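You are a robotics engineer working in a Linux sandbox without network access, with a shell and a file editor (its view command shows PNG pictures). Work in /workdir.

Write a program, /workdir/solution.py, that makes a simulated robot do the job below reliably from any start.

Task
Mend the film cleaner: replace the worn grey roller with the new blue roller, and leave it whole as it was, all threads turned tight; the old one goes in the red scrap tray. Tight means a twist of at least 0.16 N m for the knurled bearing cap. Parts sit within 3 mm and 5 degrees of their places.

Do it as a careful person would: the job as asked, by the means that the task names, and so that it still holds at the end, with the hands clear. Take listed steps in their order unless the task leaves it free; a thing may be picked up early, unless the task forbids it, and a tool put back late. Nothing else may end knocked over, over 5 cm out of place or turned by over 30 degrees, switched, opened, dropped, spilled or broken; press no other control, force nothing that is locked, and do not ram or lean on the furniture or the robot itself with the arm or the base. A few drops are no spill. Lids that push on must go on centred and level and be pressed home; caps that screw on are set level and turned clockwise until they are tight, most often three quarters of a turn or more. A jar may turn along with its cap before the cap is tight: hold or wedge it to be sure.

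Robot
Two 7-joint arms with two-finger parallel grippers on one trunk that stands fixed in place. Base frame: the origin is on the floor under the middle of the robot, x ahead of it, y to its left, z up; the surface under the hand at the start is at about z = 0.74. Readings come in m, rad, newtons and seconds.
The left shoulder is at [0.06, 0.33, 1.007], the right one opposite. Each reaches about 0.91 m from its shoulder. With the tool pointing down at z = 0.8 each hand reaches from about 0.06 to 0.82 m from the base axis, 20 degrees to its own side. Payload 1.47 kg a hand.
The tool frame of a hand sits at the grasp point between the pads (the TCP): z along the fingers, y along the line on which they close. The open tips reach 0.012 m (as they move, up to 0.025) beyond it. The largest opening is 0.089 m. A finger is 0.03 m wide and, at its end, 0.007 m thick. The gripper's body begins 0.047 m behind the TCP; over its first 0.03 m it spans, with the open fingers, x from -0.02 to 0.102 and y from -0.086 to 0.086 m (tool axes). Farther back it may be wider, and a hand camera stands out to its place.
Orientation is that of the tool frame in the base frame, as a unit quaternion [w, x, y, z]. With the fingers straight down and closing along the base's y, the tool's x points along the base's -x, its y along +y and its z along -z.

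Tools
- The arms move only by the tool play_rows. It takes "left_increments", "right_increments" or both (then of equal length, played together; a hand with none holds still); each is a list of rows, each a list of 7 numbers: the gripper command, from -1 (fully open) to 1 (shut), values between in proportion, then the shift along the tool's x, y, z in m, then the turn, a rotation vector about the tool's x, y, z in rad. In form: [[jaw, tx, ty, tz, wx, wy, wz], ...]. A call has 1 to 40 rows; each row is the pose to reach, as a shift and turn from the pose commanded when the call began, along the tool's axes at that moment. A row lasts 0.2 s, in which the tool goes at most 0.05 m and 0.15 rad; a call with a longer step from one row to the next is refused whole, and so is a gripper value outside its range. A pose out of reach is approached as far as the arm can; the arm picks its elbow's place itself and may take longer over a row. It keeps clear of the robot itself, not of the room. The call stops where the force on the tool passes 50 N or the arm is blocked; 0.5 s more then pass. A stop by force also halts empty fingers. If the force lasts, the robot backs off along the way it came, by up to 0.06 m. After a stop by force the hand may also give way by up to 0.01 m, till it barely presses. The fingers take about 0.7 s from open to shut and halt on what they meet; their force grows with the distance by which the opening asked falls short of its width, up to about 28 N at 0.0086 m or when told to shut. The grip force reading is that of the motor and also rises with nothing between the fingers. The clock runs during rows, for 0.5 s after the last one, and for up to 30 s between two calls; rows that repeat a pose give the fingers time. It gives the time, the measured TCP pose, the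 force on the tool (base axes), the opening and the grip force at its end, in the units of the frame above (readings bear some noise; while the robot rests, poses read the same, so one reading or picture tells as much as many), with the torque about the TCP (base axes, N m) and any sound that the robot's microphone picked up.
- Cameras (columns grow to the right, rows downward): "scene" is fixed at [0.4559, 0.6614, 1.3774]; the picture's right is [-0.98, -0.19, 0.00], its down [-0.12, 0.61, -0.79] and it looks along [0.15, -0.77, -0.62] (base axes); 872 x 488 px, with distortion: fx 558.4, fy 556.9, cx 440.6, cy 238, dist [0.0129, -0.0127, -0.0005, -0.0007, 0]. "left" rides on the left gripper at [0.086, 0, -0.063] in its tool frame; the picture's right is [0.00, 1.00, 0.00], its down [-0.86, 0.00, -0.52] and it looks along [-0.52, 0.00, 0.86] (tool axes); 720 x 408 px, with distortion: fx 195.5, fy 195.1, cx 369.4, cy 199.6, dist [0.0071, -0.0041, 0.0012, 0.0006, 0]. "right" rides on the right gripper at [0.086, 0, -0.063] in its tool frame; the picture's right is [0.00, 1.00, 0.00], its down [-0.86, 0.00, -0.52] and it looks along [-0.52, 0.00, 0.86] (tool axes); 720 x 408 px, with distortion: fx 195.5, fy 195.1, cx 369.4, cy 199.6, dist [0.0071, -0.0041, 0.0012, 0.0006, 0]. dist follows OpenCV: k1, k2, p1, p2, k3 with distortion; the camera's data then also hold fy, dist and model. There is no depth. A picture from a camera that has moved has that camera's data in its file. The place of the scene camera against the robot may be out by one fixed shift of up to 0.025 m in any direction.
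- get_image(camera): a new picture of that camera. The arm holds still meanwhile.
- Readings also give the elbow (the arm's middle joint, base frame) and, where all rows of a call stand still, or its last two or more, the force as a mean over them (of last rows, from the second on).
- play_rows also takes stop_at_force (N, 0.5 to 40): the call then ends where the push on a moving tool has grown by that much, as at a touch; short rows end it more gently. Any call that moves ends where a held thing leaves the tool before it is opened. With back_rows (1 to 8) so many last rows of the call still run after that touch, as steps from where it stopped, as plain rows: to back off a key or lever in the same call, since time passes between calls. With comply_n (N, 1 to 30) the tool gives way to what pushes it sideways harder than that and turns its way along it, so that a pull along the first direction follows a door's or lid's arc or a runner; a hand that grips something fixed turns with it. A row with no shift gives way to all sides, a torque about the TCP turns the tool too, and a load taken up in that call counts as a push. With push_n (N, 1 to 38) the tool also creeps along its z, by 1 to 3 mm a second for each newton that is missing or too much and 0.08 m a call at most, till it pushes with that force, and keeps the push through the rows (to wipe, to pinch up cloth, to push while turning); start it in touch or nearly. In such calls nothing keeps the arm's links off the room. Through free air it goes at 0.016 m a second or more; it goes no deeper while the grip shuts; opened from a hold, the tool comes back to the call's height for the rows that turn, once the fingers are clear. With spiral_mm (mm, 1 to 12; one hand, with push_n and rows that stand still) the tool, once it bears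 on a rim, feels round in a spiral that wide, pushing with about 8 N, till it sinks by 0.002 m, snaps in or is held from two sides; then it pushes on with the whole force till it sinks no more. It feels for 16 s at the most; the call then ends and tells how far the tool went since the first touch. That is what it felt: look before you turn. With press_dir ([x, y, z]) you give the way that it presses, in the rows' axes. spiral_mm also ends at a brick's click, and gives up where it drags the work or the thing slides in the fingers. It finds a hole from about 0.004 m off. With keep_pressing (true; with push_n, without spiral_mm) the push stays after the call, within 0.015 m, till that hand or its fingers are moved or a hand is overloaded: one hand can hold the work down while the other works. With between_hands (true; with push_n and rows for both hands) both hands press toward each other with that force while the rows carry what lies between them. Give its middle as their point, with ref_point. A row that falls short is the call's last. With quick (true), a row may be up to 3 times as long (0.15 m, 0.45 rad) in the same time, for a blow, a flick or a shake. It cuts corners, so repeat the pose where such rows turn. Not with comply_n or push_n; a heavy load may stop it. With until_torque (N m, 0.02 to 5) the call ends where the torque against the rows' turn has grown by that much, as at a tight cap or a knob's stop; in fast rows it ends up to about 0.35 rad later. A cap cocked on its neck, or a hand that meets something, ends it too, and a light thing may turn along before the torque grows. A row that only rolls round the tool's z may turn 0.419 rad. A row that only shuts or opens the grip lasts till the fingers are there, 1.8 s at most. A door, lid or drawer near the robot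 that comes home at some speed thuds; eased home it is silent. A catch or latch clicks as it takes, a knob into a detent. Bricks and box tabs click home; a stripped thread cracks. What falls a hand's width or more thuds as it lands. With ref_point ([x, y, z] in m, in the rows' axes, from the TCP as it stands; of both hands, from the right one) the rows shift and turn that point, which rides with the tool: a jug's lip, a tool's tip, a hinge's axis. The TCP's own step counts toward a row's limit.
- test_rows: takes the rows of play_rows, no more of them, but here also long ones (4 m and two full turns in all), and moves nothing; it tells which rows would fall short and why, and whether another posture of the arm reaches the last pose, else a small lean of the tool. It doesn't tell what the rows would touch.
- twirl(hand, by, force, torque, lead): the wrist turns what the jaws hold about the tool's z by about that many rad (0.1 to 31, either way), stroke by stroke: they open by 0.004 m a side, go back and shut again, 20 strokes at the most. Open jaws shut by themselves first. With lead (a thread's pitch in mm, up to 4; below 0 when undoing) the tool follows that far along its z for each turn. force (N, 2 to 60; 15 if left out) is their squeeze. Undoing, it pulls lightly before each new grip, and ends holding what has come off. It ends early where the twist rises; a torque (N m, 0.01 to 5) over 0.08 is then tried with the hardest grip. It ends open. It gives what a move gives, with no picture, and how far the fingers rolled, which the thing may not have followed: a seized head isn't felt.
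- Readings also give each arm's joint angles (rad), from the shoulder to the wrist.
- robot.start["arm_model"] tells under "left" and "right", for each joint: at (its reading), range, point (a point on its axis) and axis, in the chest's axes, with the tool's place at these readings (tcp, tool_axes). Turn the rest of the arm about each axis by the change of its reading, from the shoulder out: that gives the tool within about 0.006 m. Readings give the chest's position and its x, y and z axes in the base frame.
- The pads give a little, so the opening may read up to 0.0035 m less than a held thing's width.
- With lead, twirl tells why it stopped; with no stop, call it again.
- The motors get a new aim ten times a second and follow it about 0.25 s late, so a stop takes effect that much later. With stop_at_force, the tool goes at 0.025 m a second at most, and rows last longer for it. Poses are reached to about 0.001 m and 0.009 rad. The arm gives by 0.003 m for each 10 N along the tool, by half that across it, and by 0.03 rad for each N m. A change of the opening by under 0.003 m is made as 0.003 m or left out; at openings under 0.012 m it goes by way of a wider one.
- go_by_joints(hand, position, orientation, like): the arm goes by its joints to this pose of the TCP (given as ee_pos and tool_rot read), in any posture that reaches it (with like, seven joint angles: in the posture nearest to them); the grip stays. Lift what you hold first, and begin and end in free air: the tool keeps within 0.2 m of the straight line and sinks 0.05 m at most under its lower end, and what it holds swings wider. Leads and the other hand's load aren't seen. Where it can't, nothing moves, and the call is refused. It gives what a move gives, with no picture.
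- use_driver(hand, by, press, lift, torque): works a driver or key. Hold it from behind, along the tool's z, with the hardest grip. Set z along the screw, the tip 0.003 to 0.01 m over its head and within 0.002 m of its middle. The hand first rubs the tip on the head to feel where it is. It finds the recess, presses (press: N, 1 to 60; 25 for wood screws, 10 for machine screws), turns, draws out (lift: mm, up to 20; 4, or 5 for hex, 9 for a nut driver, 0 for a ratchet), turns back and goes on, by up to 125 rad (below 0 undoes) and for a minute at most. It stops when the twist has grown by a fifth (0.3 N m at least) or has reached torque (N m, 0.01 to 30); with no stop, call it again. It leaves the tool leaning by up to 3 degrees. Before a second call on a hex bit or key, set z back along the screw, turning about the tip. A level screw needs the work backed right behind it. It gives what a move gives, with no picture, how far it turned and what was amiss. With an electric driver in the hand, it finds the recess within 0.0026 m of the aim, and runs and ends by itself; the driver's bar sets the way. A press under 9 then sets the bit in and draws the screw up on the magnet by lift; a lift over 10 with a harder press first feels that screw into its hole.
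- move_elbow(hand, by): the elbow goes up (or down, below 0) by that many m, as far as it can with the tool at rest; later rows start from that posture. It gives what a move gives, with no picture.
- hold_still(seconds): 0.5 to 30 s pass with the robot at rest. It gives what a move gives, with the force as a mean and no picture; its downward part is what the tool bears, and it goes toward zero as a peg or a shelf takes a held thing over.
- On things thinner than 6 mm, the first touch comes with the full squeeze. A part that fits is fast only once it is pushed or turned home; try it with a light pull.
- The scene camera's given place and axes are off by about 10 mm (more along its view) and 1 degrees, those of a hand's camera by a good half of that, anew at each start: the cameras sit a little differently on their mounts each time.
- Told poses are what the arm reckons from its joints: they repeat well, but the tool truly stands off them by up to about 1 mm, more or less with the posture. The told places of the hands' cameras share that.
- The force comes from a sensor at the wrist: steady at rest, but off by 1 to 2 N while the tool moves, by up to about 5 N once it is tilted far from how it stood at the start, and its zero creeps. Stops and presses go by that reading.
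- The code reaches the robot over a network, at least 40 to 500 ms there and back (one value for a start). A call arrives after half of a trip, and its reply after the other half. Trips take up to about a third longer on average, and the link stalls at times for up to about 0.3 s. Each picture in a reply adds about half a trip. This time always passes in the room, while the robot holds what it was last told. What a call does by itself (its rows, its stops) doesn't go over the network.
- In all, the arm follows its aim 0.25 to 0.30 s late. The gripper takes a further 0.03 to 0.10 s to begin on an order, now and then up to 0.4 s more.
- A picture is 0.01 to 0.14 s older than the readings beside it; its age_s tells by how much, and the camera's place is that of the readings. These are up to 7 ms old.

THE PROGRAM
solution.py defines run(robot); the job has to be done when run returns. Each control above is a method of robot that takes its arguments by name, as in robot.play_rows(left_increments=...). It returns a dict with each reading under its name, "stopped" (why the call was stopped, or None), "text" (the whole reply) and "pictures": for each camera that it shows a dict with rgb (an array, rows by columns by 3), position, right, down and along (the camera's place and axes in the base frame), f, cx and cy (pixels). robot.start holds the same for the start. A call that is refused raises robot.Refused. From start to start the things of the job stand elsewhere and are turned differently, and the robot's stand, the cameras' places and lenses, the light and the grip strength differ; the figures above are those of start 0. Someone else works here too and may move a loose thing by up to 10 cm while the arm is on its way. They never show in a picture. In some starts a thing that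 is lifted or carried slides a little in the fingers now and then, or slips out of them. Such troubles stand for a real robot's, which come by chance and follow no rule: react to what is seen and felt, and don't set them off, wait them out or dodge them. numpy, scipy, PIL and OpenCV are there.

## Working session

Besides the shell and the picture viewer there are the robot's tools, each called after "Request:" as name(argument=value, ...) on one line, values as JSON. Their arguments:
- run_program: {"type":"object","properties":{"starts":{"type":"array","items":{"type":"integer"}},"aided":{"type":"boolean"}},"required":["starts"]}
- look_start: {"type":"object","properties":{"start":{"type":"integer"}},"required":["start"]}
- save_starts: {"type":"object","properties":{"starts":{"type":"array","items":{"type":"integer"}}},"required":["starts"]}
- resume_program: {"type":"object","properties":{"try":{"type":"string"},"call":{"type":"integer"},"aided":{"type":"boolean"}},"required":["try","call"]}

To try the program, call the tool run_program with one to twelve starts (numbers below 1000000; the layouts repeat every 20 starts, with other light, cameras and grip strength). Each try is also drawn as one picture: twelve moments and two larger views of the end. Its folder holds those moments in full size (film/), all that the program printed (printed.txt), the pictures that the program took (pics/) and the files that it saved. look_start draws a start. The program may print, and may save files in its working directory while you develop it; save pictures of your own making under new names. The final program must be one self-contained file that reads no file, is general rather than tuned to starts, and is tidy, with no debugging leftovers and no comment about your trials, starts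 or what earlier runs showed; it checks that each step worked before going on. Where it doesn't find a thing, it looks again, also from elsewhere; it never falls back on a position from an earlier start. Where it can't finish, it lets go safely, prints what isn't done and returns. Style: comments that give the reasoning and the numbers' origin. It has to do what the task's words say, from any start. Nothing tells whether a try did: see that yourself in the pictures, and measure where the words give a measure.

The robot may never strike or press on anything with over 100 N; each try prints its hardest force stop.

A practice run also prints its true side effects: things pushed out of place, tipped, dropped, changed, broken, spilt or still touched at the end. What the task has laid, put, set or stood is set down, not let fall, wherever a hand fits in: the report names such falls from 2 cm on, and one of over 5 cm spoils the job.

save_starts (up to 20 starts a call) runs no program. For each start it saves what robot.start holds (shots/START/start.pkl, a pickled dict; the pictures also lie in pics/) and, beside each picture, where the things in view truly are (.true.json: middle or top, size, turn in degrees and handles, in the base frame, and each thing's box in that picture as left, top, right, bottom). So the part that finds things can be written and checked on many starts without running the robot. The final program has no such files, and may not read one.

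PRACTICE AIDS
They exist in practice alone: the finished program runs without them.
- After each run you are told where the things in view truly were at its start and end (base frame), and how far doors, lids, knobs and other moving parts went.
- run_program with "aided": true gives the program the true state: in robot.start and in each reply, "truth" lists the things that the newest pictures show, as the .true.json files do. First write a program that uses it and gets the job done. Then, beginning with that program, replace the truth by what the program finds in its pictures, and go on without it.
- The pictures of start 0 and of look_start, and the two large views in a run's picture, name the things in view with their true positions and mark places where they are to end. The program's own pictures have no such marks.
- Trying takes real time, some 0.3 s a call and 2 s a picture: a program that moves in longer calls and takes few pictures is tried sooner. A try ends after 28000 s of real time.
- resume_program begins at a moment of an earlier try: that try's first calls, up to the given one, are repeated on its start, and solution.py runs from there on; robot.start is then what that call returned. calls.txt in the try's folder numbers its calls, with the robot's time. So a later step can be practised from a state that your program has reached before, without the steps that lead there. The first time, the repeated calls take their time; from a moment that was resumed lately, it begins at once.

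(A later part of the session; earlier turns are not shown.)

Request:
run_program(starts=[1000,1001,1002,1003,1004,1005,1006,1007,1008,1009,1010,1011])

```text
start 1000: the program ran to its end; ended at 539 s after 266 calls; force stops 0; side effects: none; picture: runs/020_start1000/film.png
truly, at the start (base frame, m): new blue roller middle [0.609, 0.217, 0.764], turned -33.0 degrees; knurled bearing cap middle [0.58, 0.09, 0.794], turned -90.0 degrees; knurled bearing cap middle [0.58, -0.12, 0.794], turned -90.0 degrees; worn grey roller middle [0.58, -0.015, 0.773], turned -90.0 degrees; red scrap tray top [0.61, -0.27, 0.744], turned 180.0 degrees; red scrap tray middle [0.61, -0.27, 0.754], turned 180.0 degrees; thick gold punch middle [0.655, 0.931, 0.764], turned -90.0 degrees; parts board middle [0.54, 0.985, 0.75], turned -90.0 degrees
truly, at the end (base frame, m): new blue roller middle [0.58, -0.015, 0.773], turned 90.0 degrees; knurled bearing cap middle [0.58, 0.09, 0.794], turned 5.0 degrees; knurled bearing cap middle [0.58, -0.12, 0.794], turned 11.0 degrees; worn grey roller middle [0.611, -0.273, 0.76], turned 0.0 degrees; red scrap tray top [0.61, -0.27, 0.744], turned 180.0 degrees; red scrap tray middle [0.61, -0.27, 0.754], turned 180.0 degrees; roller rest middle [0.609, 0.218, 0.753], turned -33.0 degrees
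Trying to fit the blue roller: the part slipped out of the fingers.
The left cap is tight at 0.29 N m.
The right cap is tight at 0.27 N m.
The film cleaner is mended.

start 1001: the program ran to its end; ended at 950 s after 392 calls; force stops 0; side effects: none; picture: runs/020_start1001/film.png
truly, at the start (base frame, m): new blue roller middle [0.618, 0.289, 0.764], turned 25.0 degrees; knurled bearing cap middle [0.58, 0.14, 0.794], turned -90.0 degrees; knurled bearing cap middle [0.58, -0.07, 0.794], turned -90.0 degrees; worn grey roller middle [0.58, 0.035, 0.773], turned -90.0 degrees; red scrap tray top [0.61, -0.22, 0.744], turned 180.0 degrees; red scrap tray middle [0.61, -0.22, 0.754], turned 180.0 degrees; roller rest middle [0.618, 0.29, 0.753], turned 25.0 degrees
truly, at the end (base frame, m): new blue roller middle [0.583, 0.042, 0.791], turned 92.0 degrees; knurled bearing cap middle [0.449, 0.101, 0.755], turned -56.0 degrees; knurled bearing cap middle [0.45, -0.03, 0.755], turned -35.0 degrees; worn grey roller middle [0.608, -0.222, 0.76], turned 0.0 degrees; red scrap tray top [0.611, -0.22, 0.744], turned 180.0 degrees; red scrap tray middle [0.611, -0.22, 0.754], turned 180.0 degrees
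Trying to fit the blue roller: the part slipped out of the fingers.
Trying to fit the blue roller: the blue roller doesn't sink into the slots.
Trying to fit the blue roller: the blue roller doesn't sink into the slots.
Trying to fit the blue roller: the blue roller doesn't sink into the slots.
Not done: fit the blue roller; screw the left cap tight; screw the right cap tight.

start 1002: the program ran to its end; ended at 510 s after 255 calls; force stops 0; side effects: none; picture: runs/020_start1002/film.png
truly, at the start (base frame, m): new blue roller middle [0.675, 0.31, 0.764], turned 9.0 degrees; knurled bearing cap middle [0.68, 0.19, 0.794], turned -90.0 degrees; knurled bearing cap middle [0.68, -0.02, 0.794], turned -90.0 degrees; worn grey roller middle [0.68, 0.085, 0.773], turned -90.0 degrees; red scrap tray top [0.71, -0.17, 0.744], turned 180.0 degrees; red scrap tray middle [0.71, -0.17, 0.754], turned 180.0 degrees; roller rest middle [0.674, 0.311, 0.753], turned 9.0 degrees
truly, at the end (base frame, m): new blue roller middle [0.68, 0.084, 0.773], turned 90.0 degrees; knurled bearing cap middle [0.68, 0.19, 0.794], turned 8.0 degrees; knurled bearing cap middle [0.68, -0.02, 0.794], turned 4.0 degrees; worn grey roller middle [0.71, -0.171, 0.76], turned 0.0 degrees; red scrap tray top [0.71, -0.17, 0.744], turned 180.0 degrees; roller rest middle [0.675, 0.31, 0.753], turned 10.0 degrees; red scrap tray middle [0.71, -0.17, 0.754], turned 180.0 degrees
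The left cap is tight at 0.30 N m.
The right cap is tight at 0.29 N m.
The film cleaner is mended.

start 1003: the program ran to its end; ended at 509 s after 249 calls; force stops 0; side effects: none; picture: runs/020_start1003/film.png
truly, at the start (base frame, m): new blue roller middle [0.612, 0.27, 0.764], turned -24.0 degrees; knurled bearing cap middle [0.68, 0.14, 0.794], turned -90.0 degrees; knurled bearing cap middle [0.68, -0.07, 0.794], turned -90.0 degrees; worn grey roller middle [0.68, 0.035, 0.773], turned -90.0 degrees; red scrap tray top [0.71, -0.22, 0.744], turned 180.0 degrees; roller rest middle [0.613, 0.271, 0.753], turned -24.0 degrees; red scrap tray middle [0.71, -0.22, 0.754], turned 180.0 degrees
truly, at the end (base frame, m): new blue roller middle [0.68, 0.035, 0.773], turned 90.0 degrees; knurled bearing cap middle [0.68, 0.14, 0.794], turned 11.0 degrees; knurled bearing cap middle [0.68, -0.07, 0.794], turned 9.0 degrees; worn grey roller middle [0.71, -0.226, 0.76], turned 0.0 degrees; red scrap tray top [0.711, -0.22, 0.744], turned 180.0 degrees; roller rest middle [0.613, 0.271, 0.753], turned -24.0 degrees; red scrap tray middle [0.711, -0.22, 0.754], turned 180.0 degrees
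The left cap is tight at 0.25 N m.
The right cap is tight at 0.27 N m.
The film cleaner is mended.

start 1004: the program ran to its end; ended at 468 s after 245 calls; force stops 0; side effects: none; picture: runs/020_start1004/film.png
truly, at the start (base frame, m): new blue roller middle [0.591, 0.295, 0.764], turned 12.0 degrees; knurled bearing cap middle [0.68, 0.14, 0.794], turned -90.0 degrees; knurled bearing cap middle [0.68, -0.07, 0.794], turned -90.0 degrees; worn grey roller middle [0.68, 0.035, 0.773], turned -90.0 degrees; red scrap tray top [0.71, -0.22, 0.744], turned 180.0 degrees; red scrap tray middle [0.71, -0.22, 0.754], turned 180.0 degrees; roller rest middle [0.59, 0.296, 0.753], turned 12.0 degrees
truly, at the end (base frame, m): new blue roller middle [0.68, 0.034, 0.773], turned 90.0 degrees; knurled bearing cap middle [0.68, 0.14, 0.794], turned 12.0 degrees; knurled bearing cap middle [0.68, -0.07, 0.794], turned 10.0 degrees; worn grey roller middle [0.712, -0.224, 0.76], turned 0.0 degrees; red scrap tray top [0.71, -0.22, 0.744], turned 180.0 degrees; roller rest middle [0.59, 0.297, 0.753], turned 12.0 degrees; red scrap tray middle [0.71, -0.22, 0.754], turned 180.0 degrees
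The left cap is tight at 0.25 N m.
The right cap is tight at 0.28 N m.
The film cleaner is mended.

start 1005: the program ran to its end; ended at 479 s after 247 calls; force stops 0; side effects: none; picture: runs/020_start1005/film.png
truly, at the start (base frame, m): new blue roller middle [0.49, 0.27, 0.764], turned -1.0 degrees; knurled bearing cap middle [0.58, 0.14, 0.794], turned -90.0 degrees; knurled bearing cap middle [0.58, -0.07, 0.794], turned -90.0 degrees; worn grey roller middle [0.58, 0.035, 0.773], turned -90.0 degrees; red scrap tray top [0.61, -0.22, 0.744], turned 180.0 degrees; roller rest middle [0.49, 0.271, 0.753], turned -1.0 degrees; red scrap tray middle [0.61, -0.22, 0.754], turned 180.0 degrees
truly, at the end (base frame, m): new blue roller middle [0.58, 0.034, 0.773], turned 90.0 degrees; knurled bearing cap middle [0.58, 0.14, 0.794], turned 11.0 degrees; knurled bearing cap middle [0.58, -0.07, 0.794], turned 11.0 degrees; worn grey roller middle [0.612, -0.224, 0.76], turned 0.0 degrees; red scrap tray top [0.611, -0.22, 0.744], turned 180.0 degrees; roller rest middle [0.49, 0.271, 0.753], turned -1.0 degrees; red scrap tray middle [0.611, -0.22, 0.754], turned 180.0 degrees
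The left cap is tight at 0.27 N m.
The right cap is tight at 0.27 N m.
The film cleaner is mended.

start 1006: the program ran to its end; ended at 558 s after 288 calls; force stops 0; side effects: none; picture: runs/020_start1006/film.png
truly, at the start (base frame, m): new blue roller middle [0.541, 0.388, 0.764], turned -8.0 degrees; knurled bearing cap middle [0.63, 0.24, 0.794], turned -90.0 degrees; knurled bearing cap middle [0.63, 0.03, 0.794], turned -90.0 degrees; worn grey roller middle [0.63, 0.135, 0.773], turned -90.0 degrees; red scrap tray top [0.66, -0.12, 0.744], turned 180.0 degrees; red scrap tray middle [0.66, -0.12, 0.754], turned 180.0 degrees; roller rest middle [0.541, 0.389, 0.753], turned -8.0 degrees
truly, at the end (base frame, m): new blue roller middle [0.63, 0.134, 0.773], turned 90.0 degrees; knurled bearing cap middle [0.63, 0.24, 0.794], turned 2.0 degrees; knurled bearing cap middle [0.63, 0.03, 0.794], turned 10.0 degrees; worn grey roller middle [0.66, -0.125, 0.76], turned 2.0 degrees; red scrap tray top [0.662, -0.124, 0.744], turned -179.0 degrees; roller rest middle [0.54, 0.388, 0.753], turned -7.0 degrees; red scrap tray middle [0.662, -0.124, 0.754], turned -179.0 degrees; leaflet middle [0.881, 0.214, 0.873], turned -106.0 degrees
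Trying to lay the grey roller in the tray: the part slipped out of the fingers.
The left cap is tight at 0.28 N m.
The right cap is tight at 0.28 N m.
The film cleaner is mended.

start 1007: the program ran to its end; ended at 469 s after 247 calls; force stops 0; side effects: none; picture: runs/020_start1007/film.png
truly, at the start (base frame, m): new blue roller middle [0.636, 0.309, 0.764], turned -12.0 degrees; knurled bearing cap middle [0.63, 0.14, 0.794], turned -90.0 degrees; knurled bearing cap middle [0.63, -0.07, 0.794], turned -90.0 degrees; worn grey roller middle [0.63, 0.035, 0.773], turned -90.0 degrees; red scrap tray top [0.66, -0.22, 0.744], turned 180.0 degrees; roller rest middle [0.636, 0.31, 0.753], turned -12.0 degrees; red scrap tray middle [0.66, -0.22, 0.754], turned 180.0 degrees
truly, at the end (base frame, m): new blue roller middle [0.63, 0.035, 0.773], turned 90.0 degrees; knurled bearing cap middle [0.63, 0.14, 0.794], turned 13.0 degrees; knurled bearing cap middle [0.63, -0.07, 0.794], turned 7.0 degrees; worn grey roller middle [0.659, -0.224, 0.76], turned 0.0 degrees; red scrap tray top [0.661, -0.22, 0.744], turned 180.0 degrees; roller rest middle [0.636, 0.309, 0.753], turned -12.0 degrees; red scrap tray middle [0.661, -0.22, 0.754], turned 180.0 degrees
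The left cap is tight at 0.26 N m.
The right cap is tight at 0.29 N m.
The film cleaner is mended.

start 1008: the program ran to its end; ended at 473 s after 251 calls; force stops 0; side effects: none; picture: runs/020_start1008/film.png
truly, at the start (base frame, m): new blue roller middle [0.614, 0.26, 0.764], turned 22.0 degrees; knurled bearing cap middle [0.58, 0.09, 0.794], turned -90.0 degrees; knurled bearing cap middle [0.58, -0.12, 0.794], turned -90.0 degrees; worn grey roller middle [0.58, -0.015, 0.773], turned -90.0 degrees; red scrap tray top [0.61, -0.27, 0.744], turned 180.0 degrees; red scrap tray middle [0.61, -0.27, 0.754], turned 180.0 degrees; roller rest middle [0.614, 0.261, 0.753], turned 22.0 degrees
truly, at the end (base frame, m): new blue roller middle [0.58, -0.015, 0.773], turned 90.0 degrees; knurled bearing cap middle [0.58, 0.09, 0.794], turned 4.0 degrees; knurled bearing cap middle [0.58, -0.12, 0.794], turned 10.0 degrees; worn grey roller middle [0.611, -0.273, 0.76], turned 0.0 degrees; red scrap tray top [0.61, -0.27, 0.744], turned 180.0 degrees; red scrap tray middle [0.61, -0.27, 0.754], turned 180.0 degrees; roller rest middle [0.613, 0.262, 0.753], turned 22.0 degrees
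The left cap is tight at 0.39 N m.
The right cap is tight at 0.27 N m.
The film cleaner is mended.

start 1009: the program ran to its end; ended at 544 s after 259 calls; force stops 0; side effects: none; picture: runs/020_start1009/film.png
truly, at the start (base frame, m): new blue roller middle [0.555, 0.146, 0.764], turned -1.0 degrees; knurled bearing cap middle [0.58, 0.04, 0.794], turned -90.0 degrees; knurled bearing cap middle [0.58, -0.17, 0.794], turned -90.0 degrees; worn grey roller middle [0.58, -0.065, 0.773], turned -90.0 degrees; red scrap tray top [0.61, -0.32, 0.744], turned 180.0 degrees; roller rest middle [0.555, 0.147, 0.753], turned -1.0 degrees; red scrap tray middle [0.61, -0.32, 0.754], turned 180.0 degrees
truly, at the end (base frame, m): new blue roller middle [0.58, -0.064, 0.773], turned 90.0 degrees; knurled bearing cap middle [0.58, 0.04, 0.794], turned 12.0 degrees; knurled bearing cap middle [0.58, -0.17, 0.794], turned 9.0 degrees; worn grey roller middle [0.61, -0.326, 0.76], turned 0.0 degrees; red scrap tray top [0.611, -0.32, 0.744], turned 180.0 degrees; red scrap tray middle [0.611, -0.32, 0.754], turned 180.0 degrees; roller rest middle [0.555, 0.147, 0.753], turned -1.0 degrees
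The left cap is tight at 0.27 N m.
The right cap is tight at 0.27 N m.
The film cleaner is mended.

start 1010: the program ran to its end; ended at 500 s after 248 calls; force stops 0; side effects: none; picture: runs/020_start1010/film.png
truly, at the start (base frame, m): new blue roller middle [0.506, 0.213, 0.764], turned 18.0 degrees; knurled bearing cap middle [0.58, 0.09, 0.794], turned -90.0 degrees; knurled bearing cap middle [0.58, -0.12, 0.794], turned -90.0 degrees; worn grey roller middle [0.58, -0.015, 0.773], turned -90.0 degrees; red scrap tray top [0.61, -0.27, 0.744], turned 180.0 degrees; roller rest middle [0.506, 0.215, 0.753], turned 18.0 degrees; red scrap tray middle [0.61, -0.27, 0.754], turned 180.0 degrees
truly, at the end (base frame, m): new blue roller middle [0.58, -0.015, 0.773], turned 90.0 degrees; knurled bearing cap middle [0.58, 0.09, 0.794], turned 12.0 degrees; knurled bearing cap middle [0.58, -0.12, 0.794], turned 9.0 degrees; worn grey roller middle [0.609, -0.273, 0.76], turned 0.0 degrees; red scrap tray top [0.61, -0.27, 0.744], turned 180.0 degrees; red scrap tray middle [0.61, -0.27, 0.754], turned 180.0 degrees; roller rest middle [0.506, 0.216, 0.753], turned 18.0 degrees
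The left cap is tight at 0.24 N m.
The right cap is tight at 0.28 N m.
The film cleaner is mended.

start 1011: the program ran to its end; ended at 541 s after 250 calls; force stops 0; side effects: none; picture: runs/020_start1011/film.png
truly, at the start (base frame, m): new blue roller middle [0.643, 0.278, 0.764], turned -32.0 degrees; knurled bearing cap middle [0.58, 0.14, 0.794], turned -90.0 degrees; knurled bearing cap middle [0.58, -0.07, 0.794], turned -90.0 degrees; worn grey roller middle [0.58, 0.035, 0.773], turned -90.0 degrees; red scrap tray top [0.61, -0.22, 0.744], turned 180.0 degrees; red scrap tray middle [0.61, -0.22, 0.754], turned 180.0 degrees; roller rest middle [0.643, 0.279, 0.753], turned -32.0 degrees
truly, at the end (base frame, m): new blue roller middle [0.58, 0.034, 0.773], turned 90.0 degrees; knurled bearing cap middle [0.58, 0.14, 0.794], turned 11.0 degrees; knurled bearing cap middle [0.58, -0.07, 0.794], turned -7.0 degrees; worn grey roller middle [0.61, -0.223, 0.76], turned -1.0 degrees; red scrap tray top [0.61, -0.22, 0.744], turned 180.0 degrees; roller rest middle [0.642, 0.278, 0.753], turned -32.0 degrees; red scrap tray middle [0.61, -0.22, 0.754], turned 180.0 degrees
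The left cap is tight at 0.27 N m.
The right cap is tight at 0.26 N m.
The film cleaner is mended.
```

```bash
cd /workdir; ls; ls runs/020_start1001 runs/020_start1001/*/ | head -100; cat runs/020_start1001/printed.txt; diff solution.py w/sol.py && echo same
```

```text
__pycache__
pics
runs
shots
solution.py
start0
w
runs/020_start1001:
calls.txt
film
film.png
pics
printed.txt
solution.py

runs/020_start1001/film/:
00_0s.png
01_40s.png
02_70s.png
03_109s.png
04_159s.png
05_222s.png
06_282s.png
07_397s.png
08_561s.png
09_745s.png
10_828s.png
11_950s.png

runs/020_start1001/pics/:
000_left.json
000_left.png
000_right.json
000_right.png
000_scene.json
000_scene.png
005_left.json
005_left.png
007_left.json
007_left.png
009_left.json
009_left.png
012_left.json
012_left.png
021_left.json
021_left.png
024_left.json
024_left.png
026_left.json
026_left.png
029_left.json
029_left.png
033_left.json
033_left.png
037_left.json
037_left.png
070_left.json
070_left.png
076_right.json
076_right.png
079_right.json
079_right.png
088_right.json
088_right.png
090_right.json
090_right.png
093_right.json
093_right.png
095_right.json
095_right.png
099_right.json
099_right.png
102_right.json
102_right.png
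132_right.json
132_right.png
137_right.json
137_right.png
139_right.json
139_right.png
143_right.json
143_right.png
154_right.json
154_right.png
163_right.json
163_right.png
168_left.json
168_left.png
170_left.json
170_left.png
172_left.json
172_left.png
175_left.json
175_left.png
179_left.json
179_left.png
181_left.json
181_left.png
183_left.json
183_left.png
185_left.json
185_left.png
201_left.json
201_left.png
204_left.json
204_left.png
206_left.json
Trying to fit the blue roller: the part slipped out of the fingers.
Trying to fit the blue roller: the blue roller doesn't sink into the slots.
Trying to fit the blue roller: the blue roller doesn't sink into the slots.
Trying to fit the blue roller: the blue roller doesn't sink into the slots.
Not done: fit the blue roller; screw the left cap tight; screw the right cap tight.
same
```

```bash
cd /workdir; sed -n 1,520p w/sol.py
```

```text
"""Mend the film cleaner: swap its worn grey roller for the new blue one.

The roller's axle lies in two slotted studs, each closed by a knurled screw cap. Each hand
unscrews the cap on its side and stands it on the table. The grey roller is laid in the red
tray, the blue one in the slots, and each cap is screwed tight on its own stud again.

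Everything is found with the hands' cameras, which are first calibrated on the brass dot that
marks the middle of a cap; heights and the studs' axes are then felt. A step that fails its
check is begun anew by looking for its part, which may have been moved, dropped or toppled.

Units are m, rad, N and N m, in the base frame.
"""
from contextlib import suppress
from functools import partial
from itertools import combinations, product

import cv2
import numpy as np
from scipy import ndimage
from scipy.optimize import least_squares
from scipy.spatial.transform import Rotation

TAU = 2 * np.pi
UP = np.array([0.0, 0.0, 1.0])

# The parts' sizes: the outer ones from their data, the others measured in pictures and by touch.
CAP_SPACING = 0.21
CAP_WIDTH, CAP_HEIGHT, DOT_RADIUS = 0.035, 0.030, 0.0058
CAP_TOP = 0.069                     # a tight cap's top over the table
PITCH, TURNS = 0.0015, 3            # the caps' thread
ON_THREAD = PITCH * TURNS           # a cap stands this much higher on the start of its thread
AXLE_HEIGHT = 0.033                 # a fitted roller's axis over the table
ROLLER_RADIUS, ROLLER_LENGTH, ROLLER_BEVEL = 0.016, 0.15, 0.0015        # the coloured sleeve alone
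TRAY_LENGTH, TRAY_WIDTH, TRAY_HEIGHT, TRAY_FLOOR = 0.28, 0.10, 0.028, 0.004


# ---------------------------------------------------------------- geometry

def unit(v):
    return v / np.linalg.norm(v, axis=-1, keepdims=True)


def level(angle):
    """The level direction(s) of that heading."""
    return np.stack([np.cos(angle), np.sin(angle), np.zeros_like(angle)], -1)


def heading(v):
    return float(np.arctan2(v[1], v[0]))


def spokes(count):
    return level(np.arange(count) * TAU / count)


def at(point, z):
    """The point at height z over or under a point or pose."""
    return np.array([point[0], point[1], z])


def raised(pose, z):
    """The same pose, with its angles, at height z."""
    return np.r_[pose[:2], z, pose[3:]]


def apart(a, b):
    """Distance as seen from above."""
    return float(np.hypot(a[0] - b[0], a[1] - b[1]))


def askew(a, b):
    """The angle between two lines of these headings."""
    return abs((a - b + TAU / 4) % np.pi - TAU / 4)


def nearest(things, point, within):
    things = [thing for thing in things if apart(thing, point) < within]
    return min(things, key=lambda thing: apart(thing, point), default=None)


def crossing(eye_a, point_a, eye_b, point_b):
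    """Where two lines of sight come closest, and by how much they miss each other."""
    ways = np.column_stack([point_a - eye_a, eye_b - point_b])
    s, t = np.linalg.lstsq(ways, eye_b - eye_a, rcond=None)[0]
    a, b = eye_a + s * ways[:, 0], eye_b - t * ways[:, 1]
    return (a + b) / 2, np.linalg.norm(a - b)


def grid(centre, half, pitch):
    """A level square of points."""
    steps = np.arange(-round(half / pitch), round(half / pitch) + 1) * pitch
    return np.stack(np.broadcast_arrays(centre[0] + steps[:, None], centre[1] + steps, centre[2]), -1)


def ring(inner, outer):
    """A ring-shaped mask for filtering pictures; the radii are in pixels."""
    radius = np.hypot(*np.mgrid[-outer:outer + 1, -outer:outer + 1])
    return ((radius >= inner) & (radius <= outer)).astype(np.uint8)


# ---------------------------------------------------------------- seeing
# Pictures are resampled on a level grid, where things have their true size. The colour limits
# lie between the colours measured on a thing and those on what is round it.

class View:
    """A picture with its camera. `mount` corrects the camera's told pose (a shift and a
    rotation vector in its own axes), `gain` its brightness and colour cast."""

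    def __init__(self, picture, mount, gain=1.0):
        self.picture, self.gain = picture, gain
        told = Rotation.from_matrix(np.column_stack([picture[k] for k in ("right", "down", "along")]))
        self.eye = picture["position"] + told.apply(mount[:3])
        self.axes = (told * Rotation.from_rotvec(mount[3:])).as_matrix()
        self.focal = np.array([picture["f"], picture.get("fy", picture["f"])])
        self.middle = np.array([picture["cx"], picture["cy"]])
        self.size = np.array(picture["rgb"].shape[1::-1])

    def rgb(self):
        return (self.picture["rgb"] * self.gain).astype(np.float32)

    def distort(self, xy):
        k1, k2, p1, p2, k3 = self.picture.get("dist", np.zeros(5))
        x, y = xy[..., 0], xy[..., 1]
        r2 = x * x + y * y
        radial = 1 + r2 * (k1 + r2 * (k2 + r2 * k3))
        return np.stack([x * radial + 2 * p1 * x * y + p2 * (r2 + 2 * x * x),
                         y * radial + 2 * p2 * x * y + p1 * (r2 + 2 * y * y)], -1)

    def project(self, points):
        local = (points - self.eye) @ self.axes
        limit = 0.6 * self.size / self.focal        # the lens model holds only near the picture
        xy = np.clip(local[..., :2] / np.maximum(local[..., 2:], 1e-4), -limit, limit)
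        return self.distort(xy) * self.focal + self.middle

    def rays(self, pixels):
        xy = seen = (pixels - self.middle) / self.focal
        for _ in range(8):                          # undo the distortion step by step
            xy = xy + seen - self.distort(xy)
        return unit(np.concatenate([xy, np.ones_like(xy[..., :1])], -1) @ self.axes.T)

    def on_plane(self, pixels, z):
        rays = self.rays(pixels)
        return self.eye + rays * (z - self.eye[2]) / np.minimum(rays[..., 2:], -0.01)

    def sample(self, points):
        """The colours at a 2-D array of points; NaN outside the picture."""
        pixels = self.project(points).astype(np.float32)
        return cv2.remap(self.rgb(), pixels, None, cv2.INTER_LINEAR, borderValue=(np.nan,) * 3)


def find_dots(view, around, reach):
    """The caps' dots within `reach` of a point, taken to lie at that point's height.

    Seen from straight above, a dot is brighter and yellower than the whole ring of dark knob
    11 to 12 mm from its middle. Both are ratios, so the light doesn't matter."""
    points = grid(around, reach + 0.014, 0.001)
    rgb = view.sample(points)
    log = np.log(cv2.GaussianBlur(np.nan_to_num(rgb), (0, 0), 1.2) + 10)        # 10 quiets the grain
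    red, yellow, knob = log[..., 0], log[..., 0] - log[..., 2], ring(11, 12)
    brighter = cv2.erode(red, ring(0, 2)) - cv2.dilate(red, knob)
    yellower = cv2.dilate(yellow, ring(0, 5)) - cv2.dilate(yellow, knob)
    in_view = cv2.dilate(np.isnan(rgb[..., 0]).astype(np.uint8), knob) == 0
    score = np.where((brighter > 0.1) & (yellower > 0.05) & in_view, brighter + yellower, 0)
    peaks = (score > 0.45) & (score == ndimage.maximum_filter(score, 25))
    dots = [centre_dot(view, point) for point in points[peaks]]
    return [dot for dot in dots if dot is not None]


def centre_dot(view, dot):
    """The middle of the dot's edge, traced on spokes; None unless it is round and of its size."""
    ways, radii = spokes(36), np.arange(0.002, 0.0105, 0.00025)
    for _ in range(3):
        red = view.sample(dot + ways[:, None] * radii[:, None])[..., 0]
        fall = -ndimage.gaussian_filter1d(red, 1.5, axis=1, order=1, mode="nearest")
        weight = np.maximum(fall - fall.max(1, keepdims=True) / 2, 1e-9)
        edge = weight @ radii / weight.sum(1)
        shift = 2 * edge @ ways / len(ways)
        if not np.linalg.norm(shift) < DOT_RADIUS:
            return None
        dot = dot + shift
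    is_round = np.std(edge - ways @ shift) < 0.0008         # about a pixel
    return dot if is_round and 0.65 < edge.mean() / DOT_RADIUS < 1.5 else None


def find_cleaners(view, around, reach):
    """The middle and heading of each pair of dots that lie as far apart as the two studs."""
    return [np.r_[(a + b) / 2, heading(a - b)] for a, b in combinations(find_dots(view, around, reach), 2)
            if abs(apart(a, b) - CAP_SPACING) < 0.025]      # an uncalibrated view's scale is a tenth off


def brass_patches(view, around, reach):
    """Each patch of brass near a point, as its points a millimetre apart."""
    points = grid(around, reach, 0.001)
    r, g, b = np.moveaxis(np.nan_to_num(view.sample(points)) + 5, -1, 0)
    brass = ndimage.binary_opening((g > 1.2 * b) & (r < 2 * g), ring(0, 2))
    labels, count = ndimage.label(ndimage.binary_closing(brass, ring(0, 3)))        # across a highlight
    return [points[labels == label] for label in range(1, count + 1)]


def find_toppled_caps(view, around, reach):
    """The middle of each patch as large as a cap's brass neck, which is 13 by 27 mm from the side."""
    return [patch.mean(0) for patch in brass_patches(view, around, reach) if 200 < len(patch) < 1500]


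def knob_side(view, neck):
    """The heading from a toppled cap's neck to its knob, seen from straight above; None if the
    neck shows round, for the cap is then upside down."""
    def unlike_knob(side):
        """The knob is a cold, dark grey. Its tint tells more than its brightness, which shade alters."""
        r, g, b = view.sample(grid(neck + CAP_HEIGHT / 2 * level(side), 0.006, 0.001)).mean((0, 1)) + 1
        return abs(np.log(g / 60)) + 3 * abs(np.log(b / r) - 0.14)

    patch = min(brass_patches(view, neck, 0.025), key=lambda patch: apart(patch.mean(0), neck))
    spread, ways = np.linalg.eigh(np.cov(patch[:, :2].T))
    if spread[0] > 0.6 * spread[1]:     # their ratio is 0.23 from the side, 1 from the end
        return None
    return min(heading(ways[:, 0]), heading(-ways[:, 0]), key=unlike_knob)


def calibrate(sightings, dot, height_doubt):
    """The camera's mount and a dot's place from (picture, pixel) sightings of that dot.

    Each term is divided by its expected size: 6 mm and half a degree for the mount, as the
    cameras' data say, and 0.2 mm plus 1 mrad for a line of sight."""
    def misfit(x):
        terms = [x[:3] / 0.006, x[3:6] / 0.009, (x[6:] - dot) / [0.03, 0.03, height_doubt]]
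        for picture, pixel in sightings:
            view = View(picture, x[:6])
            line = x[6:] - view.eye
            terms.append(np.cross(view.rays(pixel), line) / (0.0002 + 0.001 * np.linalg.norm(line)))
        return np.concatenate(terms)

    x = least_squares(misfit, np.r_[np.zeros(6), dot], loss="soft_l1", x_scale=0.005).x
    return x[:6], x[6:]


def blueness(rgb):
    """With the worn roller balanced to a grey of 120, this is 60 on the new roller in full
    light, 25 in the fingers' shade and 0 or less elsewhere, even on a bluish table."""
    return rgb[..., 2] - 1.35 * rgb[..., 1]


def likeness(rgb, colour):
    """From 0 to 1, how well each pixel suits the blue roller, the red tray or the grey roller."""
    r, g, b = np.moveaxis(rgb + 5, -1, 0)
    if colour == "blue":
        return np.clip((blueness(rgb) - 10) / 15, 0, 1)
    if colour == "red":
        return np.clip((r - g - abs(g - b) - 15) / 25, 0, 1)        # g - b takes brass and wood out
    # The cleaner's plate is a grey 0.13 colder than the roller's, and its highlights are brighter.
    tint = np.hypot(np.log(r / b) - 0.03, np.log(r / g) - 0.015)
    return np.clip((0.14 - tint) / 0.06, 0, 1) * (g > 45) * (g < 190)


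def find_bars(colour, view, around, reach):
    """x, y, z and heading of each roller or tray of that colour near a point, taken to lie at
    that point's height. Seen from straight above, the colour has to fill the thing's rectangle
    and to be missing from a band round it; a perfect match scores 1, a half-hidden one 0.5."""
    length, width = (TRAY_LENGTH, TRAY_WIDTH) if colour == "red" else (ROLLER_LENGTH, 2 * ROLLER_RADIUS)
    points = grid(around, reach + length / 2, 0.002)
    like = likeness(cv2.GaussianBlur(np.nan_to_num(view.sample(points)), (0, 0), 0.8), colour)
    offsets, angles, scores = grid(np.zeros(3), 0.65 * length, 0.002), np.arange(90) * np.pi / 90, []
    for angle in angles:
        beyond = np.maximum(abs(offsets @ level(angle)) - length / 2,
                            abs(offsets @ level(angle + TAU / 4)) - width / 2)
        inside = np.interp(beyond, [-0.004, 0], [1, 0])
        band = np.interp(beyond, [0, 0.004, 0.02], [0, 1, 0])
        scores.append(cv2.filter2D(like, -1, inside / inside.sum() - band / band.sum()))
    best = np.max(scores, 0)
    peaks = (best > 0.55) & (best == ndimage.maximum_filter(best, 41))
    return list(np.column_stack([points[peaks], angles[np.argmax(scores, 0)[peaks]]]))


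def roomiest_grips(view, cap, axis):
    """Places and facings for taking a toppled cap, those with most bare, bluish table under the
    fingertips first. Of equally roomy ones, those square to the cap's axis come first."""
    def room(grip):
        """Each open fingertip is 30 by 7 mm and 27 mm from the middle; 3 mm are added all round."""
        place, facing = grip
        along, across = np.meshgrid(np.linspace(-0.018, 0.018, 19), np.outer([-1, 1], np.linspace(0.024, 0.037, 7)))
        rgb = view.sample(place + along[..., None] * level(facing) + across[..., None] * level(facing + TAU / 4))
        return np.mean((rgb[..., 2] > 1.3 * rgb[..., 0]) & (blueness(rgb) < 10))

    facings = axis + np.radians([turn + side for turn in (0, 15, -15, 30, -30, 45) for side in (0, 90)])
    grips = [(cap + shift * level(facing), facing) for facing in facings for shift in (0, 0.007, -0.007)]
    return sorted(grips, key=room, reverse=True)


def measure_blue_roller(view, guess):
    """The blue roller's exact x, y, z, heading and slope near a guess of the first four, or None.

    Its outline and that of a cylinder of its size must reach equally far in each direction of
    the picture, which holds however much of its middle the fingers hide."""
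    blue = cv2.GaussianBlur(blueness(view.rgb()), (0, 0), 0.8)
    solid = cv2.dilate(cv2.erode(blue, ring(0, 2)), ring(0, 4)) > 13                # half that in shade
    halfway = (cv2.dilate(blue, ring(0, 3)) + cv2.erode(blue, ring(0, 3))) / 2      # up a blurred edge
    pixels = np.argwhere(solid & (blue > np.clip(halfway, 5, 35)))[:, ::-1]
    offsets = view.on_plane(pixels, guess[2]) - guess[:3]
    pixels = pixels[(abs(offsets @ level(guess[3])) < ROLLER_LENGTH)
                    & (abs(offsets @ level(guess[3] + TAU / 4)) < 2 * ROLLER_RADIUS)]
    if len(pixels) < 500:                               # from close by it fills thousands
        return None
    ends = view.project(guess[:3] + np.outer([0.05, -0.05], level(guess[3])))
    ways = level(heading(ends[1] - ends[0]) + np.arange(72) * TAU / 72)[:, :2].T
    reach = (pixels @ ways).max(0) + 0.4                # the edge lies beyond the pixels' middles
    doubt = np.array([0.02, 0.02, 0.01, 0.2, 0.05])     # of the guess

    def misfit(x):
        *centre, angle, slope = np.r_[guess[:4], 0] + x * doubt
        axis, side = np.cos(slope) * level(angle) + np.sin(slope) * UP, level(angle + TAU / 4)
        circle = spokes(48)[:, :2] @ [side, np.cross(axis, side)]
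        rims = [end * (ROLLER_LENGTH / 2 - ROLLER_BEVEL + cut) * axis + (ROLLER_RADIUS - cut) * circle
                for end in (-1, 1) for cut in (0, ROLLER_BEVEL)]
        return np.r_[(view.project(centre + np.vstack(rims)) @ ways).max(0) - reach, x]

    fit = least_squares(misfit, np.zeros(5), loss="soft_l1")
    return np.r_[guess[:4], 0] + fit.x * doubt if np.mean(abs(fit.fun)) < 2 else None      # pixels


# ---------------------------------------------------------------- moving

JAW_SPAN, CAMERA_OFFSET = 0.089, 0.086      # from the robot's data
TIP_REACH = 0.024                           # shut fingertips beyond the TCP, measured by touch
LOOSE = 0.054                               # an opening that leaves 10 mm beside a cap or a roller
ROLL_STEP = 0.41                            # a row may roll by 0.419 rad
# The wrist's roll is counted from where the camera faces away from the shoulder, which is the
# last joint's dead zone. These bounds keep about 0.4 rad clear of that joint's stops.
ROLL_MIN, ROLL_MAX = 0.69, TAU - 0.69
STROKE = ROLL_MAX - ROLL_MIN
# Forces that end a move. The sensor errs by up to 2 N while the tool moves: TOUCH is just over
# that, and RUB also lets a finger or a part slide along what it grazes.
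TOUCH, RUB = 3, 6


class Failed(Exception):
    """A step didn't work; the message says what was seen or felt."""


class Lost(Failed):
    """A thing wasn't found."""


def attitude(pose):
    """The tool's orientation. A pose is x, y, z, the heading that the hand's camera faces, and
    the lean from straight down as the x and y of a rotation vector."""
    return Rotation.from_rotvec([pose[4], pose[5], 0]) * Rotation.from_euler("yz", [np.pi, pose[3]])


class Hand:
    """An arm with its gripper and camera, moved by poses in the base frame."""

    def __init__(self, robot, name):
        self.robot, self.name, self.reply = robot, name, robot.start
        self.side = 1 if name == "left" else -1
        self.shoulder = np.add(robot.start["chest position"], robot.start["arm_model"][name]["point"][0])
        self.home = self.shoulder + [0.5, 0.16 * self.side, -0.06]      # out of the other arm's way
        # `pose` is where the tool is meant to be. Rows count from the pose last commanded, which
        # the robot doesn't tell; `aim` is the reckoning of that.
        self.pose = self.aim = self.measured()
        self.opening, self.holding = JAW_SPAN, False
        self.mount, self.gain = np.zeros(6), 1.0

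    def read(self, key):
        return np.array(self.reply[f"{self.name}_{key}"])

    def look(self):
        return View(self.robot.get_image(camera=self.name)["pictures"][self.name], self.mount, self.gain)

    def roll(self, point, facing):
        return (facing - heading(point[:3] - self.shoulder)) % TAU

    def either_roll(self, point, facing):
        """The roll for that facing if the wrist allows it, else for the opposite one."""
        roll = self.roll(point, facing)
        return roll if ROLL_MIN < roll < ROLL_MAX else (roll + np.pi) % TAU

    def pose_at(self, point, roll, lean=(0, 0)):
        return np.r_[point[:3], heading(point[:3] - self.shoulder) + roll, lean[:2]]

    def measured(self):
        point, tool = self.read("ee_pos"), Rotation.from_quat(np.roll(self.read("tool_rot"), -1))
        axis = tool.apply(UP)
        lean = np.arccos(min(1, -axis[2])) * level(heading(axis) - TAU / 4)
        facing = heading((Rotation.from_rotvec(-lean) * tool).apply([-1, 0, 0]))
        return self.pose_at(point, self.roll(point, facing), lean)

    def reaches(self, pose):
        """By the arm's model, the wrist lies 0.247 m behind the TCP and 0.076 m off the tool's
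        axis, and the straight arm spans 0.649 m; 0.019 m of that are kept in hand."""
        axis = attitude(pose).apply(UP)
        line = pose[:3] - 0.247 * axis - self.shoulder
        return np.hypot(line @ axis, np.linalg.norm(np.cross(line, axis)) - 0.076) < 0.63

    def astride(self, centre, facing, depth):
        """The pose that has a level rod `depth` beyond the TCP and the camera facing along it.
        Far out, the hand leans round the rod to reach it."""
        roll = self.either_roll(centre, facing)
        for angle in sorted(np.linspace(-0.4, 0.4, 41), key=abs):
            pose = self.pose_at(centre, roll, angle * level(facing))
            # Leaning lowers one fingertip, about 0.02 m to the side, so the grip gets shallower.
            pose[:3] -= attitude(pose).apply(UP) * (depth + 0.02 * abs(angle))
            if self.reaches(pose):
                return pose
        raise Failed(f"the place is beyond the {self.name} hand's reach")

    def play(self, poses, **options):
        """Run through the poses, rest on the last, and tell whether a stop ended that early."""
        back, jaw = attitude(self.aim).inv(), 1 - 2 * self.opening / JAW_SPAN
        rows = [np.r_[jaw, back.apply(pose[:3] - self.aim[:3]), (back * attitude(pose)).as_rotvec()].tolist()
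                for pose in [*poses, poses[-1]]]
        self.reply = self.robot.play_rows(**{f"{self.name}_increments": rows}, **options)
        stopped, measured = self.reply["stopped"], self.measured()
        error = measured - poses[-1]
        astray = np.linalg.norm(error[:3]) > 0.008 or np.linalg.norm(error[3:]) > 0.06      # more than it gives
        if stopped and "row's line" in stopped:         # a touch, always sought straight up or down
            self.pose = self.aim = raised(poses[-1], measured[2])
        elif stopped or astray or "push_n" in options:
            self.pose = self.aim = measured
        else:       # an open hand shows errors of the reckoning; a third at a time evens out the noise
            self.pose, self.aim = poses[-1], poses[-1] + (0 if self.opening == 0 else error / 3)
        if self.holding and self.read("width") < 0.022:     # the thinnest part is 0.03 m
            self.holding = False
            raise Failed("the part slipped out of the fingers")
        if (stopped or astray) and not options:
            raise Failed(stopped or f"the {self.name} hand fell short of its pose")
        return bool(stopped)

    def go(self, pose):
        """Move straight through free air: within a row's limits of 0.05 m and 0.15 rad and a
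        call's limit of 40 rows, and gently with a load."""
        way, step = pose - self.pose, 0.025 if self.holding else 0.04
        rows = max(1, np.linalg.norm(way[:3]) / step, np.linalg.norm(way[3:]) / 0.135)
        poses = np.linspace(self.pose, pose, int(np.ceil(rows)) + 1)[1:]
        for first in range(0, len(poses), 39):
            self.play(poses[first:first + 39])
        self.settle()

    def settle(self):
        """Make up for an error of the reckoning, such as a push leaves; the hand must be free."""
        if np.linalg.norm((self.measured() - self.pose)[:3]) > 0.002:       # twice the arm's accuracy
            self.aim = self.measured()
            self.play([self.pose])

    def rise_to(self, z):
        self.go(raised(self.pose, z))

    def travel(self, pose, z):
        """Go there without passing lower than z on the way."""
        if self.pose[2] < z - 0.002:
            self.rise_to(z)
        if pose[2] < z - 0.002:
            self.go(raised(pose, z))
        self.go(pose)

    def feel(self, z, force):
        """Creep up or down to z, 4 mm a row; True if that much force stopped it sooner."""
        rows = min(39, int(abs(z - self.pose[2]) / 0.004) + 1)
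        return self.play(np.linspace(self.pose, raised(self.pose, z), rows + 1)[1:], stop_at_force=force)

    def screw(self, angle, step=ROLL_STEP, **options):
        """Turn anticlockwise, rising as a cap's thread does; True if a stop ended that early."""
        end = self.pose + [0, 0, PITCH * angle / TAU, angle, 0, 0]
        return self.play(np.linspace(self.pose, end, int(np.ceil(abs(angle) / step)) + 1), **options)

    def open(self, opening):
        self.holding = False
        if opening != self.opening:
            self.opening = opening
            self.play([self.aim])

    def straddle(self, poses, z, deeper=0.0):
        """Lower the fingers round a part, at the first of these poses where they get down far
        enough to grip it. From one pose to the next they go by way of height z."""
        self.open(LOOSE)
        for pose in poses:
            self.go(raised(pose, self.pose[2]))
            if not self.feel(pose[2] - deeper, RUB):
                return
            if self.pose[2] < pose[2] + 0.004:          # the tips stand on something low,
                self.rise_to(self.pose[2] + 0.004)      # and reach 3 mm farther as they shut
                return
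            self.rise_to(z)
        raise Failed("the fingers land on something beside the part")

    def grip(self, *widths):
        """Shut on a part of this width, or between two. The pads give, so it may read 3.5 mm thinner."""
        self.open(0)
        if not min(widths) - 0.005 < self.read("width") < max(widths) + 0.003:
            raise Failed(f"the fingers shut to {self.read('width'):.4f} m, not to {max(widths)} m")
        self.holding = True

    def regrip(self, point, roll):
        """Free the fingers, spin them round a standing cap and take it with the TCP at `point`."""
        self.open(max(self.opening, CAP_WIDTH + 0.012))
        start, end = np.r_[point, self.pose[3], 0, 0], self.pose_at(point, roll)
        self.play(np.linspace(start, end, int(np.ceil(abs(end[3] - start[3]) / ROLL_STEP)) + 1))
        self.settle()
        self.grip(CAP_WIDTH)

    def is_wound_up(self):
        """Working close to the shoulder, the upper arm tips back, and the first and third joints
        drift against each other towards their stops; 1.4 rad is about half of the way."""
        joints = self.read("joint angles")
        return joints[1] < 0 or abs(joints[2]) > 1.4

    def rest(self, z):
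        """Clear the work by way of height z, and unwind the arm."""
        if np.linalg.norm(self.pose[:3] - self.home) < 0.01:
            return
        roll = np.clip(self.roll(self.pose, self.pose[3]), ROLL_MIN, ROLL_MAX)
        home = self.pose_at(self.home, roll)
        if self.pose[2] < self.home[2]:
            with suppress(Failed):      # a wound-up arm may fall short; the joints' move mends that
                self.travel(home, z)
        if self.pose[2] < z - 0.002:
            raise Failed(f"the {self.name} hand can't rise from the work")
        elbow_up = np.array([self.side * (roll - home[3]), 0.3, 0, 1.8, 0, 1.1, self.side * (roll - np.pi)])
        self.reply = self.robot.go_by_joints(hand=self.name, position=self.home.tolist(), like=elbow_up.tolist(),
                                             orientation=np.roll(attitude(home).as_quat(), 1).tolist())
        self.pose = self.aim = self.measured()
```

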